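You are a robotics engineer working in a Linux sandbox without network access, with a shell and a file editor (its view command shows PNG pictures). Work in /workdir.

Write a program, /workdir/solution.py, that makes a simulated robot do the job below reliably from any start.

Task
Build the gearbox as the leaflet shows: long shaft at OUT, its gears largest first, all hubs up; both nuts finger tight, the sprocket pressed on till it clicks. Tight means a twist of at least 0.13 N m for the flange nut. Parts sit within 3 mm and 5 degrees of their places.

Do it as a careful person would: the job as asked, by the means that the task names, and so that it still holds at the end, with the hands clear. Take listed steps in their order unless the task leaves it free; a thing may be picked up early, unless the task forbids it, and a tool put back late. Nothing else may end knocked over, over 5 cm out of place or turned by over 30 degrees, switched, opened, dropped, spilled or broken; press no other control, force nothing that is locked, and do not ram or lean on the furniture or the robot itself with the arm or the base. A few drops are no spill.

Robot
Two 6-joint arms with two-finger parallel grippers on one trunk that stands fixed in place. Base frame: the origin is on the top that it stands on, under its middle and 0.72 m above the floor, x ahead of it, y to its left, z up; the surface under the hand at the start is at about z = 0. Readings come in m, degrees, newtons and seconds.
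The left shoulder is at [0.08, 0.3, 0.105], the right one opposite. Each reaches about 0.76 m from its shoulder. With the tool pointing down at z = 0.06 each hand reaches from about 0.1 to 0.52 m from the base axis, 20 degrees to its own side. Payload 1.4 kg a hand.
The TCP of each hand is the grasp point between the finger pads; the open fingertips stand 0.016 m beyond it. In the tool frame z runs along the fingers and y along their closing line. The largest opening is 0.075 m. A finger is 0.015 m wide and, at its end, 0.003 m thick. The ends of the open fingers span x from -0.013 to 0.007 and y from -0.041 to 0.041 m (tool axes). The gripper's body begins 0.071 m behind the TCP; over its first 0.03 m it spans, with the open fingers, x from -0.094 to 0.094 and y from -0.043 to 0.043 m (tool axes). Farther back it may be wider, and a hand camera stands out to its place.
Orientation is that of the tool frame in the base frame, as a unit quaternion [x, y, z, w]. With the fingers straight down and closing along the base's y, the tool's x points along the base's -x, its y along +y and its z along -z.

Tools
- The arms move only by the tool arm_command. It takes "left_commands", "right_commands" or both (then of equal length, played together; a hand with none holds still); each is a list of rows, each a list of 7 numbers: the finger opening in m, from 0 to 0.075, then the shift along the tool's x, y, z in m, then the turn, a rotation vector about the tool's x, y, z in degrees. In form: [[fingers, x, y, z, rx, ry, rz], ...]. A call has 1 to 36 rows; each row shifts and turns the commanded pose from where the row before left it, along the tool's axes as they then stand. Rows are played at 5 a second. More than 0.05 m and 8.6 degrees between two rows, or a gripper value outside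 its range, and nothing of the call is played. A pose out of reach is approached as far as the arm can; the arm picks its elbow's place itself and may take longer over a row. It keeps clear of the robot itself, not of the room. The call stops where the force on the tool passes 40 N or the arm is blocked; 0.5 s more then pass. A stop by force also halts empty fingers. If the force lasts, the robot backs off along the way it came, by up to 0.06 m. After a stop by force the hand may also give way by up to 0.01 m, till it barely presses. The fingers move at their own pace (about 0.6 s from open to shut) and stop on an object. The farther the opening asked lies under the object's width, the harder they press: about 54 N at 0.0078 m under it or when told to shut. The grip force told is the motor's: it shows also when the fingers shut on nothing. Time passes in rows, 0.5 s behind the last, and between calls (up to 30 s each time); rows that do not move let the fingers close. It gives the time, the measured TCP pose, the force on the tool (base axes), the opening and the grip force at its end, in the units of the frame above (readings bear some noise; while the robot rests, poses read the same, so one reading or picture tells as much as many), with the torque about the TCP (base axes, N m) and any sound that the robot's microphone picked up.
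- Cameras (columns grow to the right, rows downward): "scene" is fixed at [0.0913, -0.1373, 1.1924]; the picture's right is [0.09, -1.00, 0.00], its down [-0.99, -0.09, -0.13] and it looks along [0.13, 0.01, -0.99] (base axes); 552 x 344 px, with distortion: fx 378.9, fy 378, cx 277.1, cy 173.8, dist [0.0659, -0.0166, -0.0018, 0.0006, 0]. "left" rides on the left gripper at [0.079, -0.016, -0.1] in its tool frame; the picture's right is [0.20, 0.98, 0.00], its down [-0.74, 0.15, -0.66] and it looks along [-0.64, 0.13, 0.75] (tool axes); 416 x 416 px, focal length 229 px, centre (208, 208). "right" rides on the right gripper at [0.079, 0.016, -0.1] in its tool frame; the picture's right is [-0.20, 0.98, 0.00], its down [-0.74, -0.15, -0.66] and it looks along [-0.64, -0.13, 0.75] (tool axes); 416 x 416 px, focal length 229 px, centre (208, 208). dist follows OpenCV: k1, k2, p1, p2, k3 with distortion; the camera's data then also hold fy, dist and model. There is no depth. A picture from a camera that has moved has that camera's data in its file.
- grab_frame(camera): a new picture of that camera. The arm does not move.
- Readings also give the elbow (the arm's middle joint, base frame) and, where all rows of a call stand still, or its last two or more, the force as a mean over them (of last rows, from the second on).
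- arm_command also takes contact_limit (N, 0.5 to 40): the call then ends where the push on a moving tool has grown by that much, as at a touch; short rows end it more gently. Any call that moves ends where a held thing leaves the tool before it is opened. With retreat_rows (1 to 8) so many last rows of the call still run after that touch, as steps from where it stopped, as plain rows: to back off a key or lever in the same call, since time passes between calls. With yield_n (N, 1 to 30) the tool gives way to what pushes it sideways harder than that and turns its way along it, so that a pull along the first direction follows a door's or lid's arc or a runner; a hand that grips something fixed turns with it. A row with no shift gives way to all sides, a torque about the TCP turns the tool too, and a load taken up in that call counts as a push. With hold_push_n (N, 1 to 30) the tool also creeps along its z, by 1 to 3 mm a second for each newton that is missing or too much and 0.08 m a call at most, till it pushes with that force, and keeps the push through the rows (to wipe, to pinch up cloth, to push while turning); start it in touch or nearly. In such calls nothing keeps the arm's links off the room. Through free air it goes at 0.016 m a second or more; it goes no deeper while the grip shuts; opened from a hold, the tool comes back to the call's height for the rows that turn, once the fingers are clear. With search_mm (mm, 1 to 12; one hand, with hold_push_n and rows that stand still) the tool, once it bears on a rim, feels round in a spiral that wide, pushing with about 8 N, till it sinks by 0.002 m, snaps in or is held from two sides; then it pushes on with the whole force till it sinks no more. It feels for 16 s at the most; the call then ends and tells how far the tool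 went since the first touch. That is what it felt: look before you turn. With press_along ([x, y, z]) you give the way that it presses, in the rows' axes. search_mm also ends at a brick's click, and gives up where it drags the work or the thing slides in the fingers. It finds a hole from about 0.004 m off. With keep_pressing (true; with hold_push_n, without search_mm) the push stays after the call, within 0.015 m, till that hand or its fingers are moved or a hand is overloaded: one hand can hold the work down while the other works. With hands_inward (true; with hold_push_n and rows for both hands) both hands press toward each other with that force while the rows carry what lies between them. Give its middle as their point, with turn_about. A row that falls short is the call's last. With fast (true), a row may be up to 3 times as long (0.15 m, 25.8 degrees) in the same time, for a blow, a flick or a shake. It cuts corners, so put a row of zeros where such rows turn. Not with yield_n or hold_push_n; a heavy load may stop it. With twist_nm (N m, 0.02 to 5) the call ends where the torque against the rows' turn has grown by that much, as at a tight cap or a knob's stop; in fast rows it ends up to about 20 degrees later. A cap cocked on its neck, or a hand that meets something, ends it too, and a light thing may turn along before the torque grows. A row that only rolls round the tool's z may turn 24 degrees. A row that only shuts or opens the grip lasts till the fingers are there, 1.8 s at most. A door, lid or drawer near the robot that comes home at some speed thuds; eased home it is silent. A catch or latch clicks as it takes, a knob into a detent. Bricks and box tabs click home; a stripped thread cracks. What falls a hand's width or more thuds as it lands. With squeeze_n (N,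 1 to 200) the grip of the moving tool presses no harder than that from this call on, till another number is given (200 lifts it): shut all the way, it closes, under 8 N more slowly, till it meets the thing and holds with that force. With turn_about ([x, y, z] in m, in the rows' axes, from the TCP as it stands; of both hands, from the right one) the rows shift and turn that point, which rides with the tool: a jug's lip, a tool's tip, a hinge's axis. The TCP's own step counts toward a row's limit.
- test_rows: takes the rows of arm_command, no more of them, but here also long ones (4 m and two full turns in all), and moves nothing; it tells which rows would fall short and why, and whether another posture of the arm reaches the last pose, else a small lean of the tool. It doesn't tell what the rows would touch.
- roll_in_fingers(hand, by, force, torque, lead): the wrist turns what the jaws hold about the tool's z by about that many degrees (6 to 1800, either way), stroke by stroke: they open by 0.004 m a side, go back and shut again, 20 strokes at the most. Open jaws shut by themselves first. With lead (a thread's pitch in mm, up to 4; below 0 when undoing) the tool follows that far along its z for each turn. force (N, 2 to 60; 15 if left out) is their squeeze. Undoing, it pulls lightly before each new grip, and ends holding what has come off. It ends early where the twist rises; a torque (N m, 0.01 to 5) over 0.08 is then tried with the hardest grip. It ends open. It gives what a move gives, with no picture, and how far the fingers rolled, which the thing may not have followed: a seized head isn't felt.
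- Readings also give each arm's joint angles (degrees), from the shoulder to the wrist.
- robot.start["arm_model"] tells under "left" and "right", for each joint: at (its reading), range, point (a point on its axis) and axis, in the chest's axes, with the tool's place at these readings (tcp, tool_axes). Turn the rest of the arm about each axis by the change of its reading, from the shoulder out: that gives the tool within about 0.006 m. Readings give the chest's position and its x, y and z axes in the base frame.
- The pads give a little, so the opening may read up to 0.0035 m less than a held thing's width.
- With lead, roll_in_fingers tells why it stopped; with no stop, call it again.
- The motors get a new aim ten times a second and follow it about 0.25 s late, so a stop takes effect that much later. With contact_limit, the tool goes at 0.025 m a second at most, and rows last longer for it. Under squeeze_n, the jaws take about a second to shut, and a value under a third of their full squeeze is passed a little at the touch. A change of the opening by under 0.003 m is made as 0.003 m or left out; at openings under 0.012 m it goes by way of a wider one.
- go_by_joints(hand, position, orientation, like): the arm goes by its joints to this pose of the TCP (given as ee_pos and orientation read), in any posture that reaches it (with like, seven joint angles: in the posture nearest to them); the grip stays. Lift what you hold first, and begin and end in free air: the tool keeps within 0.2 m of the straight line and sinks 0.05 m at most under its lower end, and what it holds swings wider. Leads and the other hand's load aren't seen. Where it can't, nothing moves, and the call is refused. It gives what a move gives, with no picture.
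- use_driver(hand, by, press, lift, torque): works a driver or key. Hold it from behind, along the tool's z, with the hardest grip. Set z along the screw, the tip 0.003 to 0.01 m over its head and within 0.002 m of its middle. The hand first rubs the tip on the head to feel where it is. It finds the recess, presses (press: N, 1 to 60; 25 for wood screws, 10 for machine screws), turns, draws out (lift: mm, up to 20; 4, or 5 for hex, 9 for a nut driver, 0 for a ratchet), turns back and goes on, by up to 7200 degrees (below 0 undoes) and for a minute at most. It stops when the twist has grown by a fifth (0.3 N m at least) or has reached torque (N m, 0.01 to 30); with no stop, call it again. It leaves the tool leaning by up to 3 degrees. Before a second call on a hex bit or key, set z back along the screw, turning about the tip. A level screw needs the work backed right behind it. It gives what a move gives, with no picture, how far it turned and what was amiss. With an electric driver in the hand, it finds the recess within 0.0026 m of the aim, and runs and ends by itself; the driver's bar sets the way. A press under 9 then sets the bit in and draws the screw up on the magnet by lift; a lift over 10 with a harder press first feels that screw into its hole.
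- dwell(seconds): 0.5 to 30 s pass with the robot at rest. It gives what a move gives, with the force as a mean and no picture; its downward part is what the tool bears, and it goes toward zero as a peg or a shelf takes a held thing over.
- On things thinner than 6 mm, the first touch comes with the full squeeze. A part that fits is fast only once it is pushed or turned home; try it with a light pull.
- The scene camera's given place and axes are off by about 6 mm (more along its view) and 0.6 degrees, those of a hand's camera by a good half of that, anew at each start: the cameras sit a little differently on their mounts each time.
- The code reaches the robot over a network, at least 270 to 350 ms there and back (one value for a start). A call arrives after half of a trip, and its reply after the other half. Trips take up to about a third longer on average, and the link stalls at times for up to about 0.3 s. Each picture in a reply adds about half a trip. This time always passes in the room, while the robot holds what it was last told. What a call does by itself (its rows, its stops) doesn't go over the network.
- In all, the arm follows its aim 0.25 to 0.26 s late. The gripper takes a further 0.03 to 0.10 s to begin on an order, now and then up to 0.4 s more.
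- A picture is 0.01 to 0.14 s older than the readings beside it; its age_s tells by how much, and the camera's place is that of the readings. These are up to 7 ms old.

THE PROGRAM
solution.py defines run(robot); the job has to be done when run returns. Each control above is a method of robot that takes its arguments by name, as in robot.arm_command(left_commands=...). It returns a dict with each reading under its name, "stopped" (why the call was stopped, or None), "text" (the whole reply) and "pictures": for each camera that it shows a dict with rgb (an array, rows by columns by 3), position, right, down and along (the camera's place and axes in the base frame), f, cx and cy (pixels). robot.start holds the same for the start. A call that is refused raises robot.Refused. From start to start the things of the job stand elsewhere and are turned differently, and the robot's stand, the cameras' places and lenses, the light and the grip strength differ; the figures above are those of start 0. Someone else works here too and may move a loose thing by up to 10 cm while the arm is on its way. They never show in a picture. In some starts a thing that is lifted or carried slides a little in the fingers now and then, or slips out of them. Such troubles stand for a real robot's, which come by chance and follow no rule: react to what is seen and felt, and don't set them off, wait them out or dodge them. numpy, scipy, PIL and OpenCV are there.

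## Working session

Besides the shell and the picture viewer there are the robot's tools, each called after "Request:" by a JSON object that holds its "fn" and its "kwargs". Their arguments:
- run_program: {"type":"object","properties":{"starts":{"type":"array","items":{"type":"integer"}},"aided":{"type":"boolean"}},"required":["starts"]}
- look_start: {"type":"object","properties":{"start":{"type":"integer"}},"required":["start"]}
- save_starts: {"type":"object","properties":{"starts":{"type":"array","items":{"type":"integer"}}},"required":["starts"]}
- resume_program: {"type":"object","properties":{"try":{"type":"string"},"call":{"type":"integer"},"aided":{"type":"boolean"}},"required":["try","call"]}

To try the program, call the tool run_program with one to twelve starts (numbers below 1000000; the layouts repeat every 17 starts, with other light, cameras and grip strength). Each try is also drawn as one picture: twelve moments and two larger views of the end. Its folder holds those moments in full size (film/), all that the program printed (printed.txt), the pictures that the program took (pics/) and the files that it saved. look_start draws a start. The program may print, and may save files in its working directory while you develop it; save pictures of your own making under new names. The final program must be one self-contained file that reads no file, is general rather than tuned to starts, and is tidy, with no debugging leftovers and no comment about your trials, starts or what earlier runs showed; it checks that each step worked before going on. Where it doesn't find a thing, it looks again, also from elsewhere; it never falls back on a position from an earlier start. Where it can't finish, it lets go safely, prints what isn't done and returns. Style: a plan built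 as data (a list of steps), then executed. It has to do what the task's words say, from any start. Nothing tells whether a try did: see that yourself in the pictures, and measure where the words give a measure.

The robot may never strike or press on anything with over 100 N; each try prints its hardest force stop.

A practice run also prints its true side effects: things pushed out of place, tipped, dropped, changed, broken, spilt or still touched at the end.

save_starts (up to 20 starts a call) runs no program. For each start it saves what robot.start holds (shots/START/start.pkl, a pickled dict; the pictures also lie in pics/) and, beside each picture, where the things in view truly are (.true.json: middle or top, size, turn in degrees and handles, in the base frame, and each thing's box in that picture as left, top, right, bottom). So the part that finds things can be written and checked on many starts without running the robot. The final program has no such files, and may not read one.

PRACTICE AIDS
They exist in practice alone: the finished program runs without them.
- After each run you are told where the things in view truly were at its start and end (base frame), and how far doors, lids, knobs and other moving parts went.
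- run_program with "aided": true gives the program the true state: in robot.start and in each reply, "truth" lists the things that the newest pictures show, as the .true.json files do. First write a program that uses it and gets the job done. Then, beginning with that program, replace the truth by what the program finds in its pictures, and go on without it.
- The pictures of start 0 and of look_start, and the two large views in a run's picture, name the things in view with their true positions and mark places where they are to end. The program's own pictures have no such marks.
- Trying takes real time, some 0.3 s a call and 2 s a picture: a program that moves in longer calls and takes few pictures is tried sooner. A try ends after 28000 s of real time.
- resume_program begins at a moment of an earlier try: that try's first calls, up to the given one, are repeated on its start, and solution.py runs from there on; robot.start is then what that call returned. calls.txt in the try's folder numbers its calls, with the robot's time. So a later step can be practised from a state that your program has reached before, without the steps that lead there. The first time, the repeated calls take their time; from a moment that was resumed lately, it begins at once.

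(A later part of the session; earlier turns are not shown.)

```bash
cd /workdir; ls; ls dev src runs; wc -l src/*.py; cat dev/fk.sh; cat dev/build.py
```

```text
dev
pics
runs
shots
solution.py
src
start0
v
dev:
V.pkl
ba.py
ba_005_start8_left.pkl
base0.py
base1.py
bias.py
bias2.py
build.py
common.py
core.py
d005.pkl
dims.py
ed.py
ev.py
evd.py
evh.py
evs.py
fake.py
ffit.py
fk.sh
gauged.pkl
gauged2.pkl
hfit.py
hp.py
kin0.py
layouts.json
log.txt
m2.py
m3.py
meas.py
off.py
rect.py
rep.sh
sh.py
sum.py
t1.py
t10.py
t11.py
t12.py
t13.py
t14.py
t15.py
t16.py
t17.py
t18.py
t19.py
t2.py
t20.py
t21.py
t22.py
t23.py
t24.py
t25.py
t26.py
t27.py
t28.py
t29.py
t3.pkl
t3.py
t30.py
t31.py
t32.py
t33.py
t34.py
t35.py
t4.py
t5.py
t6.py
t7.py
t8.py
t9.py
trace.py
u.py
x1.py
x10.py
x11.py
x12.py
x13.py
x14.py
x2.py
x3.py
x4.py
x5.py
x6.py
x7.py
x8.py
x9.py
xh.py
xs.py

runs:
002_start1
003_start3
004_start5
005_start8
006_start4
007_start8
008_start8
009_start8
010_start8
011_start8
012_start8
013_start8
014_start1
014_start6
015_start11
015_start15
015_start25
015_start4
016_start1
016_start11
016_start14
016_start8
017_start0
017_start1
017_start13
017_start14
017_start8
017_start9
018_start11
019_start1
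019_start11
019_start13
019_start14
019_start3
019_start8
020_start8
021_start17
021_start19
021_start20
021_start22
021_start23
021_start24
021_start26
021_start28
021_start30
021_start31
022_start17
023_start20
023_start26
023_start28
024_start1
024_start8

src:
a_geometry.py
b_shapes.py
c_vision.py
d_belief.py
e_arm.py
f_room.py
g_search.py
h_handling.py
h_rescue.py
i_assembly.py
j_plan.py
   188 src/a_geometry.py
   309 src/b_shapes.py
   393 src/c_vision.py
   161 src/d_belief.py
   145 src/e_arm.py
   196 src/f_room.py
   283 src/g_search.py
   371 src/h_handling.py
    69 src/h_rescue.py
   318 src/i_assembly.py
   120 src/j_plan.py
  2553 total
#!/bin/bash
cd /workdir/dev; export OMP_NUM_THREADS=1 OPENBLAS_NUM_THREADS=1; (timeout 550 python fake.py "range(0,17,2)" $1 > /tmp/f0.txt 2>&1 & timeout 550 python fake.py "range(1,17,2)" $1 > /tmp/f1.txt 2>&1; wait); cat /tmp/f0.txt /tmp/f1.txt
import glob,sys
src=''.join(open(f).read() for f in sorted(glob.glob('/workdir/src/*.py')))
open('/workdir/dev/core.py','w').write(src)
out=src+''.join('\n\n'+open('/workdir/dev/'+t).read() for t in sys.argv[1:])
open('/workdir/solution.py','w').write(out)
```

```bash
cd /workdir; cat src/a_geometry.py src/b_shapes.py
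```

```text
"""Builds the gearbox of the leaflet with a two-armed robot.

The arms' readings are degrees off, so every picture of a hand camera is matched
against outline models of the fingers, the housing and the parts. One Kalman
filter learns from these matches where the things are and how each arm errs, and
all moves are planned in the true frame that results. The job itself is the
list PLAN at the end of the file.
"""
import copy
import itertools
from dataclasses import dataclass, replace
from typing import Callable

import cv2
import numpy as np
from scipy.spatial.transform import Rotation

MM = 1e-3
DEG = np.pi / 180
SIDES = ("left", "right")
X, Y, Z = np.eye(3)
DOWN = np.diag([-1.0, 1.0, -1.0])


class Trouble(Exception):
    """A step did not work as it should."""


class Lost(Exception):
    """Trying again is of no use."""


# ------------------------------------------------------------------ geometry

def turn(vector):
    """Rotation matrix of a rotation vector."""
    return cv2.Rodrigues(np.asarray(vector, float))[0]


def turn_vector(matrix):
    return Rotation.from_matrix(matrix).as_rotvec()


def frame(axes=np.eye(3), origin=(0, 0, 0)):
    pose = np.eye(4)
    pose[:3, :3], pose[:3, 3] = axes, origin
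    return pose


def inverse(pose):
    return frame(pose[:3, :3].T, -pose[:3, :3].T @ pose[:3, 3])


def carry(pose, points):
    return np.asarray(points) @ pose[:3, :3].T + pose[:3, 3]


def shifted(pose, shift):
    return frame(pose[:3, :3], pose[:3, 3] + shift)


def twisted(pose, twist):
    """The pose turned about its own origin and shifted, both in its parent's axes."""
    return frame(turn(twist[:3]) @ pose[:3, :3], pose[:3, 3] + twist[3:])


def twist_between(first, second):
    return np.r_[turn_vector(second[:3, :3] @ first[:3, :3].T), second[:3, 3] - first[:3, 3]]


def between(first, second, count):
    """Evenly spaced poses after the first, up to the second."""
    twist = twist_between(first, second)
    return [twisted(first, twist * step / count) for step in range(1, count + 1)]


def upright(position, yaw=0.0):
    return frame(turn(yaw * Z), position)


def tool_axes(yaw, tilt):
    """Fingers down, then tilted about their level closing line toward the heading yaw."""
    return turn(yaw * Z) @ turn(-tilt * Y) @ DOWN


def heading(vector):
    return np.arctan2(vector[1], vector[0])


def level(yaw):
    return np.array([np.cos(yaw), np.sin(yaw), 0.0])


def wrap(angle, period=2 * np.pi):
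    return (angle + period / 2) % period - period / 2


def length(vectors):
    return np.linalg.norm(vectors, axis=-1)


def lean_of(pose):
    return np.arccos(np.clip(pose[2, 2], -1, 1))


def lever(offset):
    """Takes a twist about one point to the twist about the point that far from it."""
    matrix = np.eye(6)
    matrix[3:, :3] = np.cross(np.eye(3), offset).T
    return matrix


def both_parts(axes):
    return np.kron(np.eye(2), axes)


class Linkage:
    """Kinematics of one arm; its joints are swing, shoulder, elbow, pitch, lean and roll."""

    MOVING = [0, 1, 3, 4, 5, 6]
    AXES = np.array([Z, Y, Y, Y, X, Z])
    SQUARE = np.array([0, 0, 90, 90, 90, 0]) * DEG
    MARGINS = np.array([0, 0, 0, 0.3, 3, 3.5]) * DEG
    MASSES = np.array([1.4, 1.0, 0.4, 0.4, 0.9])
    STIFFNESS = np.array([80, 80, 68, 17, 17, 17])

    def __init__(self, start, side):
        model = start["arm_model"][side]
        points, axes, at, ranges = (np.array(model[key], float)[self.MOVING] for key in ("point", "axis", "at", "range"))
        moved, spots, self.signs = frame(origin=start["chest position"]), [], np.ones(6)
        for joint in range(6):
            spots.append(carry(moved, points[joint]))
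            self.signs[joint] = np.sign(moved[:3, :3] @ axes[joint] @ self.AXES[joint])
            spin = turn(axes[joint] / length(axes[joint]) * (self.SQUARE[joint] - at[joint] * DEG))
            moved = moved @ frame(spin, points[joint] - spin @ points[joint])
        base, shoulder, elbow, pitch, lean, roll = spots
        wrist = np.array([roll[0], base[1], lean[2]])
        self.base = np.array([base[0], base[1], shoulder[2]])
        chain = [self.base, shoulder, elbow, pitch, wrist, wrist, carry(moved, model["tcp"])]
        self.links = np.diff(chain, axis=0) * [1, 0, 1]
        self.limits = np.sort((ranges * DEG - self.SQUARE[:, None]) * self.signs[:, None]) + np.outer(self.MARGINS, [1, -1])
        self.straight = -np.arctan2(self.links[2, 0], self.links[2, 2])

    def from_reading(self, degrees):
        return (np.array(degrees)[self.MOVING] * DEG - self.SQUARE) * self.signs

    def forward(self, joints):
        """The tool's pose, the joints' places followed by the TCP, and the joints' axes."""
        axes, spots, hinges = np.eye(3), [self.base], []
        for angle, axis, link in zip(joints, self.AXES, self.links):
            hinges.append(axes @ axis)
            axes = axes @ turn(angle * axis)
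            spots.append(spots[-1] + axes @ link)
        return frame(axes @ DOWN, spots[-1]), np.array(spots), np.array(hinges)

    def solve(self, pose):
        """The joints for a pose, with the arm stretched toward it if it is too far."""
        axes = pose[:3, :3] @ DOWN
        wrist = pose[:3, 3] - axes @ self.links[5] - self.base
        swing = heading(wrist)
        rest = turn(-swing * Z) @ axes
        slope = np.arctan2(rest[0, 2], rest[2, 2])
        out, _, up = np.array([length(wrist[:2]), 0, wrist[2]]) - self.links[0] - turn(slope * Y) @ self.links[3]
        upper, fore, span = length(self.links[1]), length(self.links[2]), np.hypot(out, up)
        bend = np.arccos(np.clip((span ** 2 - upper ** 2 - fore ** 2) / (2 * upper * fore), -1, 1))
        shoulder = np.arctan2(out, up) - np.arctan2(fore * np.sin(bend), upper + fore * np.cos(bend))
        elbow = bend + self.straight
        return np.array([swing, shoulder, elbow, slope - shoulder - elbow,
                         -np.arcsin(np.clip(rest[1, 2], -1, 1)), np.arctan2(rest[1, 0], rest[1, 1])])

    def slack(self, joints):
        """The least angle left to a joint's end or to the stretched arm."""
        ends = np.minimum(joints - self.limits[:, 0], self.limits[:, 1] - joints)
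        return min(ends.min(), (joints[2] - self.straight - 8 * DEG) / 3)

    def pushing(self, pose, force):
        """Where to aim the soft joints so that the tool stays at a pose and pushes with that force."""
        joints = self.solve(pose)
        _, spots, hinges = self.forward(joints)
        return self.forward(joints + np.cross(hinges, spots[6] - spots[:6]) @ force / self.STIFFNESS)[0]

    def loads(self, spots, hinges):
        """The torque of the arm's own weight about each joint."""
        middles = np.array([(spots[1] + spots[2]) / 2, (spots[2] + spots[3]) / 2, spots[3], spots[4],
                            spots[5] - hinges[5] * 0.075 + 0.15 * (spots[6] - spots[5] + hinges[5] * 0.166)])
        arms = np.cross(middles[None] - spots[:6, None], -9.81 * Z * self.MASSES[:, None])
        borne = np.arange(1, 6)[None] >= np.arange(6)[:, None]
        return np.einsum("jmk,jm,jk->j", arms, borne, hinges)


# -------------------------------------------------------------------- shapes
# Shapes are given in mm, with the origin in the middle of the thing's foot. An edge
# point is a row: place, tangent, outward normal, and the contrast. That is inside minus
# outside in brightness, red over green and blue over yellow; then a bright line; then
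# a step in brightness of either sign.

LIGHT, RED, BLUE, RIDGE, STEP = np.eye(5)
DARK, STEEL, BRASS, BRONZE = -LIGHT, 1.5 * BLUE, -0.7 * BLUE, 0.3 * RED - 0.5 * BLUE
METAL = STEEL + STEP / 2
TINTS = {"red": 0.6 * RED, "yellow": 0.2 * LIGHT - 0.5 * BLUE, "blue": 0.6 * BLUE - 0.2 * RED, "green": -0.7 * RED}
HUES = {"red": (0.96, -0.39), "yellow": (0.1, -1.05), "blue": (-0.46, 0.96), "green": (-0.7, 0.0),
        "steel": (-0.04, 0.16), "brass": (0.13, -0.6), "wood": (0.2, -0.25)}

SEAT_Y, SEAT_TOP, SEAT_FLOOR = 25, 24.8, 16.5
POST_Y, POST_TOP, STUD_TOP = 88, 110, 137.5
BEARING_TALL, GEAR_TALL, TEETH_TALL, HUB = 11, 19, 11, 13.1
SHAFT_PIN, COLLAR_TOP, SHAFT_RADIUS = 14, 16.5, 7.5
BRIDGE_TALL, NUT_TALL, FLANGE_TALL, NUT_FLAT = 12, 12, 2, 7.5
SPROCKET_TALL, SPROCKET_DISC, SPROCKET_HUB, SPROCKET_TEETH = 15, 4.5, 13.4, 13
RACK_Y, RACK_FOOT, RACK_TOP, RACK_HALF = 28, 6, 19, (20, 50)
LEAFLET_HALF, LEAFLET_TALL, LEAFLET_LEAN = 210, 265, 27 * DEG
BENCH_FRONT, BENCH_BACK, BENCH_HALF = -450, 390, 630


def edge_rows(places, tangents, normals, contrast):
    places = np.asarray(places, float) * MM
    return np.hstack([np.broadcast_to(part, (len(places), np.shape(part)[-1]))
                      for part in (places, tangents, normals, contrast)])


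def circle(middle, radius, contrast, eye=None, facing=(-1, 1)):
    """A level circle; with an eye, only the arc whose normal faces it within these cosines."""
    angles = np.linspace(0, 2 * np.pi, int(np.clip(2.6 * radius, 16, 48)), endpoint=False)
    normals = np.c_[np.cos(angles), np.sin(angles), 0 * angles]
    if eye is not None:
        sight = eye - middle - radius * normals
        cosine = (normals * sight).sum(1) / length(sight)
        normals = normals[(cosine >= facing[0]) & (cosine <= facing[1])]
    return edge_rows(middle + radius * normals, np.cross(Z, normals), normals, contrast)


def line(first, second, outward, contrast, spacing=3.0):
    span = np.subtract(second, first)
    count = max(1, round(length(span) / spacing))
    return edge_rows(first + np.outer((np.arange(count) + 0.5) / count, span), span / length(span), outward, contrast)


def flanks(foot, top, radii, contrast, eye):
    """The two side lines of an upright cone."""
    sight = (eye - foot) * [1, 1, 0]
    radius = radii[0] + (radii[1] - radii[0]) * (eye[2] - foot[2]) / (top - foot[2])
    spread = np.arccos(np.clip(radius / length(sight), -1, 1))
    normals = [level(heading(sight) + sign * spread) for sign in (1, -1)]
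    return np.vstack([line(foot + radii[0] * normal, foot + (top - foot[2]) * Z + radii[1] * normal, normal, contrast)
                      for normal in normals])


def drum(foot, top, radius, contrast, eye):
    """The outline of a cylinder about the z axis."""
    rows = [flanks(foot * Z, top, (radius, radius), contrast, eye)] * int(length(eye[:2]) > radius)
    for height, end in ((foot, -1), (top, 1)):
        rows.append(circle(height * Z, radius, contrast, eye, (-1, 0) if end * (eye[2] - height) > 0 else (0, 1)))
        rows[-1][:, 8] = end
    return np.vstack(rows)


def prism(corners, foot, top, contrast, eye, spacing=3.0):
    """The outline of an upright prism whose corners run anticlockwise."""
    rows = []
    for first, second in zip(corners, np.roll(corners, -1, 0)):
        normal = np.cross(second - first, Z) / length(second - first)
        height = foot if normal @ (eye - first) > 0 else top
        if height is not None:
            rows.append(line(first + height * Z, second + height * Z, normal, contrast, spacing))
    return np.vstack(rows) if rows else np.zeros((0, 14))


RIM = [np.array([59, 0, 29.2])] + [59 * level(angle) + [0, 45, 29.2] for angle in np.linspace(0, np.pi / 2, 5)]


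def housing_edges(eye):
    rows = []
    for sign in (1, -1):
        seat, post = sign * SEAT_Y * Y, sign * POST_Y * Y
        rows += [circle(seat + SEAT_TOP * Z, 23.3, LIGHT), circle(seat + SEAT_TOP * Z, 17.8, DARK, eye, (-1, 0.05)),
                 circle(seat + SEAT_FLOOR * Z, 11.7, DARK, eye, (-1, 0.2)),
                 flanks(post + 40 * Z, POST_TOP, (14.6, 11.8), DARK, eye),
                 circle(post + POST_TOP * Z, 11.8, STEEL, eye, (-1, 0)),
                 circle(post + STUD_TOP * Z, 4.2, STEEL, eye, (-1, 0.05))]
        for end in (1, -1):
            corners = [corner * [end, sign, 1] for corner in RIM]
            rows += [line(first, second, [end, sign, 0], RIDGE) for first, second in zip(corners, corners[1:])]
            rows.append(line(seat + [28 * end, 0, 18], seat + [48 * end, 0, 18], Y, RIDGE))
            if end * eye[0] > 40:
                rows.append(circle(np.array([63.7 * end, 78.2 * sign, 16.2]), 5, DARK, eye, (-1, 0.05)))
    return np.vstack(rows)


def rack_edges(eye):
    corners = np.array([[1, -1, 0], [1, 1, 0], [-1, 1, 0], [-1, -1, 0]]) * [*RACK_HALF, 0]
    return prism(corners, 0, RACK_TOP, 2 * BRONZE, eye)


def bearing_edges(eye):
    top = BEARING_TALL * Z
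    return np.vstack([circle(top, 14.45, DARK), circle(top, 11.05, LIGHT), circle(top, 17.2, STEEL, eye, (-1, 0))])


def shaft_edges(tall):
    def edges(eye):
        return np.vstack([circle(COLLAR_TOP * Z, 12.2, STEEL + LIGHT / 2), circle((tall - 1.5) * Z, 7.1, METAL)])
    return edges


def gear_edges(colour):
    def edges(eye):
        return np.vstack([drum(TEETH_TALL, GEAR_TALL, HUB, TINTS[colour], eye), circle(GEAR_TALL * Z, 8.85, -TINTS[colour])])
    return edges


def bridge_edges(eye):
    rows = []
    for sign in (1, -1):
        bush, hole = sign * SEAT_Y * Y + BRIDGE_TALL * Z, sign * POST_Y * Y + BRIDGE_TALL * Z
        rows += [circle(bush, 11.1, BRONZE), circle(hole, 5.3, DARK),
                 line([19 * sign, -80, BRIDGE_TALL], [19 * sign, 80, BRIDGE_TALL], sign * X, STEEL + 0.3 * LIGHT, 5)]
    return np.vstack(rows)


def nut_edges(eye):
    top, normals = NUT_TALL * Z, np.array([level(angle) for angle in np.arange(6) * 60 * DEG])
    corners = (normals + np.roll(normals, 1, 0)) * NUT_FLAT / 1.5
    facing = normals @ eye > NUT_FLAT
    rows = [circle(0.5 * Z, 10.5, BRASS, eye, (0, 1)), circle(1.5 * Z, 10.5, BRASS, eye, (-0.3, 0)), circle(top, 5, STEP)]
    for side in range(6):
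        rows.append(line(corners[side] + top, corners[side - 5] + top, normals[side], STEP if facing[side] else BRASS, 1.5))
        if facing[side] and facing[side - 1]:
            rows.append(line(corners[side] + 3 * Z, corners[side] + 0.95 * top, np.cross(Z, corners[side]), STEP, 1.5))
    return np.vstack(rows)


def sprocket_edges(eye):
    rows = [circle(SPROCKET_TALL * Z, 7.4, DARK), circle(SPROCKET_TALL * Z, SPROCKET_HUB, RIDGE, eye, (0.3, 1))]
    for notch in np.arange(SPROCKET_TEETH) * 2 * np.pi / SPROCKET_TEETH:
        tooth = notch + np.pi / SPROCKET_TEETH
        normals = np.array([level(angle) for angle in np.r_[tooth + np.array([-2.5, 2.5]) * DEG, notch + np.linspace(-60, 60, 5) * DEG]])
        places = np.vstack([27.3 * normals[:2], 26.1 * level(notch) - 3.8 * normals[2:]])
        places[:, 2] = np.where(((eye - places) * normals).sum(1) > 0, 0.7, SPROCKET_DISC)
        rows.append(edge_rows(places, np.cross(Z, normals), normals, DARK))
    return np.vstack(rows)


def fallen_edges(drums, rings=()):
    """The edges of a round part from any side. Drums are (foot, top, radius, contrast); rings lie on
    an end face and are (height, the way it faces, radius, contrast)."""
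    def edges(eye):
        return np.vstack([drum(*each, eye) for each in drums] + [circle(height * Z, radius, contrast) for height, end, radius, contrast in rings
                                                                 if end * (eye[2] - height) > 0.3 * length(eye)])
    return edges


FINGER_Z = np.array([13.6, 12, 4, -4, -12, -24, -36, -46, -71])
FINGER_INNER = np.array([-0.2, -0.1, 0.3, 0.7, 1.1, 1.7, 2.3, 2.8, 4.0])
FINGER_OUTER = np.array([2.6, 3.0, 4.4, 5.9, 7.1, 11.9, 16.9, 21.0, 30.0])
FINGER_BACK = np.array([5.0, -3.6, -12.9, -20.7, -27.5, -37.9, -48.2, -56.2, -90.0])
FINGER_FRONT = 7.0


def finger_lines(width, sign):
    """A finger's front outer, front inner and back inner edge in the tool's frame."""
    front, inner, outer = 0 * FINGER_Z + FINGER_FRONT, width / 2 + FINGER_INNER, width / 2 + FINGER_OUTER
    return np.c_[front, sign * outer, FINGER_Z], np.c_[front, sign * inner, FINGER_Z], np.c_[FINGER_BACK, sign * inner, FINGER_Z]


def finger_edges(width):
    def edges(eye):
        rows = []
        for sign in (1, -1):
            outer, front, back = finger_lines(width, sign)
            rows.append(line(outer[0], front[0], X + Z, DARK, 1.0))
            for corners, normal in ((outer[:-1], sign * Y), (back[1:-2], -sign * Y)):
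                rows += [line(first, second, normal, DARK) for first, second in zip(corners, corners[1:])]
        return np.vstack(rows)
    return edges


def ring(height, radius, contrast, gap, y=0.0):
    """Marks round a level circle. Marks are edge points whose normal is as long as the edge is blunt."""
    normals = np.array([level(angle) for angle in np.arange(16) * np.pi / 8])
    return edge_rows([0, y, height] + radius * normals, np.cross(Z, normals), normals * gap * MM, contrast)


def stripe(first, second, outward, contrast, gap, spacing):
    return line(np.array(first), np.array(second), np.array(outward) * gap * MM, contrast, spacing)


def housing_marks():
    rows = []
    for sign in (1, -1):
        rows += [ring(SEAT_TOP, 20.5, 2 * RIDGE, 7, sign * SEAT_Y)]
        for end in (1, -1):
            corners = [corner * [end, sign, 1] for corner in RIM]
            for first, second in zip(corners, corners[1:]):
                outward = np.cross(second - first, Z) / length(second - first) * end * sign
                rows += [stripe(first, second, outward, RIDGE, 5, 15), stripe(first, second, outward, DARK, 14, 15)]
    return np.vstack(rows)


def leaflet_marks():
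    foot, rise = LEAFLET_HALF * Y, LEAFLET_TALL * (Z + np.tan(LEAFLET_LEAN) * X)
    return np.vstack([stripe(first, second, outward, LIGHT + STEEL / 2, 5, spacing) for first, second, outward, spacing in
                      ((-foot, foot, -X, 15), (foot, foot + rise, Y, 25), (-foot, rise - foot, -Y, 25))])


def bridge_marks():
    rows = [ring(BRIDGE_TALL, 11.1, BRONZE, 2, sign * SEAT_Y) for sign in (1, -1)]
    return np.vstack(rows + [stripe([x, -85, BRIDGE_TALL], [x, 85, BRIDGE_TALL], np.sign(x) * X, STEEL, 3, 9) for x in (19, -19)])


@dataclass(frozen=True)
class Shape:
    """How a kind of thing looks and what room it takes.

    solids are upright cylinders (x, y, radius, foot, top); period is the turn that leaves it the same;
    paint is a circle (height, radius) and the hue there, against that of the bench; fallen gives its edges when it is not upright.
    """
    edges: Callable
    solids: tuple = ()
    period: float = 0.0
    marks: np.ndarray = None
    paint: tuple = ()
    teeth: int = 0
    fallen: Callable = None

    @property
    def rims(self):
        """Points on its surface."""
        return MM * np.array([[x + radius * np.cos(angle), y + radius * np.sin(angle), z] for x, y, radius, foot, top in self.solids
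                              for z in np.linspace(foot, top, 2 + int((top - foot) / 15))
                              for angle in np.linspace(0, 2 * np.pi, int(4 + radius / 1.5), endpoint=False)])

    @property
    def lying(self):
        return replace(self, edges=self.fallen or self.edges)

    def rows(self, eye):
        """The edge points that show from an eye in its own frame."""
        rows = self.edges(eye / MM)
        return rows[~hidden_by(rows[:, :3], eye, np.reshape(self.solids, (-1, 5)) * MM)]

    def middle(self, pose):
        return carry(pose, self.tall / 2 * Z)

    @property
    def tall(self):
        return max(solid[4] for solid in self.solids) * MM

    @property
    def slender(self):
        return self.tall > 0.05


def shaft_shape(tall):
    """Its marks and paint are those of a shaft that stands in the rack."""
    return Shape(shaft_edges(tall), ((0, 0, SHAFT_RADIUS, 0, tall - 1.5), (0, 0, 12, SHAFT_PIN, COLLAR_TOP)), 0.0,
                 ring(RACK_FOOT + COLLAR_TOP, 12, STEEL - RED, 2.5), (RACK_TOP, 17, HUES["wood"]),
                 fallen=fallen_edges([(0, tall, SHAFT_RADIUS, METAL), (SHAFT_PIN, COLLAR_TOP, 12.2, METAL)]))


def gear_shape(colour, teeth):
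    marks = [ring(GEAR_TALL, HUB, TINTS[colour], 2), ring(GEAR_TALL, 8.85, -TINTS[colour], 2), ring(8, 1.25 * teeth + 1, STEEL + DARK / 2, 4)]
    return Shape(gear_edges(colour), ((0, 0, 1.25 * (teeth + 2), 0, TEETH_TALL), (0, 0, HUB, TEETH_TALL, GEAR_TALL)), 0.0,
                 np.vstack(marks), (GEAR_TALL - 1.5, 11, HUES[colour]), teeth,
                 fallen_edges([(0, TEETH_TALL, 1.25 * teeth + 1, METAL + DARK / 2), (TEETH_TALL, GEAR_TALL, HUB, TINTS[colour])],
                              [(GEAR_TALL, 1, 8.85, -TINTS[colour]), (0, -1, 7.7, STEP)]))


TEETH = {"small red gear": 14, "large red gear": 26, "small yellow gear": 16, "large yellow gear": 24,
         "small blue gear": 17, "large blue gear": 23, "small green gear": 15, "large green gear": 25}
POSTS = tuple(solid for y in (POST_Y, -POST_Y)
              for solid in ((0, y, 14.5, 0, 60), (0, y, 12.5, 60, POST_TOP), (0, y, 5, POST_TOP, STUD_TOP)))
WALL = tuple((x * end, y * sign, 5, 0, 28.5) for first, second in zip(RIM, RIM[1:]) for end in (1, -1) for sign in (1, -1)
             for x, y in line(first, second, X, RIDGE, 11)[:, :2] / MM)
FLOOR = tuple((0, y, 56, 0, 14) for y in (-45, 0, 45)) + tuple((x, y, 11, 0, 14) for x in (-64, 64) for y in (-78, 78))
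BEARING_MARKS = np.vstack([ring(BEARING_TALL, 12.75, -RIDGE, 3), ring(8, 18, STEEL, 3)])
NUT_MARKS = np.vstack([ring(5, 9.5, 0.7 * BRASS, 3), ring(NUT_TALL, 5, DARK, 2)])
SPROCKET_MARKS = np.vstack([ring(3, 25, DARK / 2, 4), ring(3, 25, STEEL, 4), ring(SPROCKET_TALL, 7.4, DARK, 2)])
FALLEN_BEARING = fallen_edges([(0, BEARING_TALL, 17.3, METAL)], [(height, end, radius, contrast) for height, end in ((0, -1), (BEARING_TALL, 1))
                                                                 for radius, contrast in ((14.45, DARK), (11.05, LIGHT))])
FALLEN_NUT = fallen_edges([(0, FLANGE_TALL, 10.5, BRASS), (FLANGE_TALL, NUT_TALL, 8.1, BRASS)], [(0, -1, 5, STEP), (NUT_TALL, 1, 5, STEP)])
FALLEN_SPROCKET = fallen_edges([(0.5, SPROCKET_DISC, 25.5, METAL + DARK / 2), (SPROCKET_DISC, SPROCKET_TALL, SPROCKET_HUB, METAL)],
                               [(0, -1, 7.4, STEP), (SPROCKET_TALL, 1, 7.4, DARK)])
SHAPES = {
    "housing": Shape(housing_edges, POSTS + WALL + FLOOR, np.pi, housing_marks()),
    "leaflet": Shape(None, (), 2 * np.pi, leaflet_marks()),
    "rack": Shape(rack_edges, tuple((0, y, 20, 0, RACK_TOP) for y in range(-36, 37, 18)), np.pi),
    "bearing": Shape(bearing_edges, ((0, 0, 17.5, 0, BEARING_TALL),), 0.0, BEARING_MARKS, (BEARING_TALL, 9.3, HUES["steel"]), fallen=FALLEN_BEARING),
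    "long shaft": shaft_shape(128),
    "short shaft": shaft_shape(106),
    "bridge": Shape(bridge_edges, tuple((0, y, 19, 0, BRIDGE_TALL) for y in range(-85, 86, 17)), np.pi,
                    bridge_marks(), (BRIDGE_TALL, 8, HUES["steel"])),
    "nut": Shape(nut_edges, ((0, 0, 10.5, 0, FLANGE_TALL), (0, 0, NUT_FLAT, FLANGE_TALL, NUT_TALL)), 60 * DEG,
                 NUT_MARKS, (6, 7, HUES["brass"]), fallen=FALLEN_NUT),
    "sprocket": Shape(sprocket_edges, ((0, 0, 27, 0.5, SPROCKET_DISC), (0, 0, SPROCKET_HUB, SPROCKET_DISC, SPROCKET_TALL)),
                      2 * np.pi / SPROCKET_TEETH, SPROCKET_MARKS, (SPROCKET_TALL, 11, HUES["steel"]), fallen=FALLEN_SPROCKET),
    **{name: gear_shape(name.split()[1], teeth) for name, teeth in TEETH.items()},
}
```

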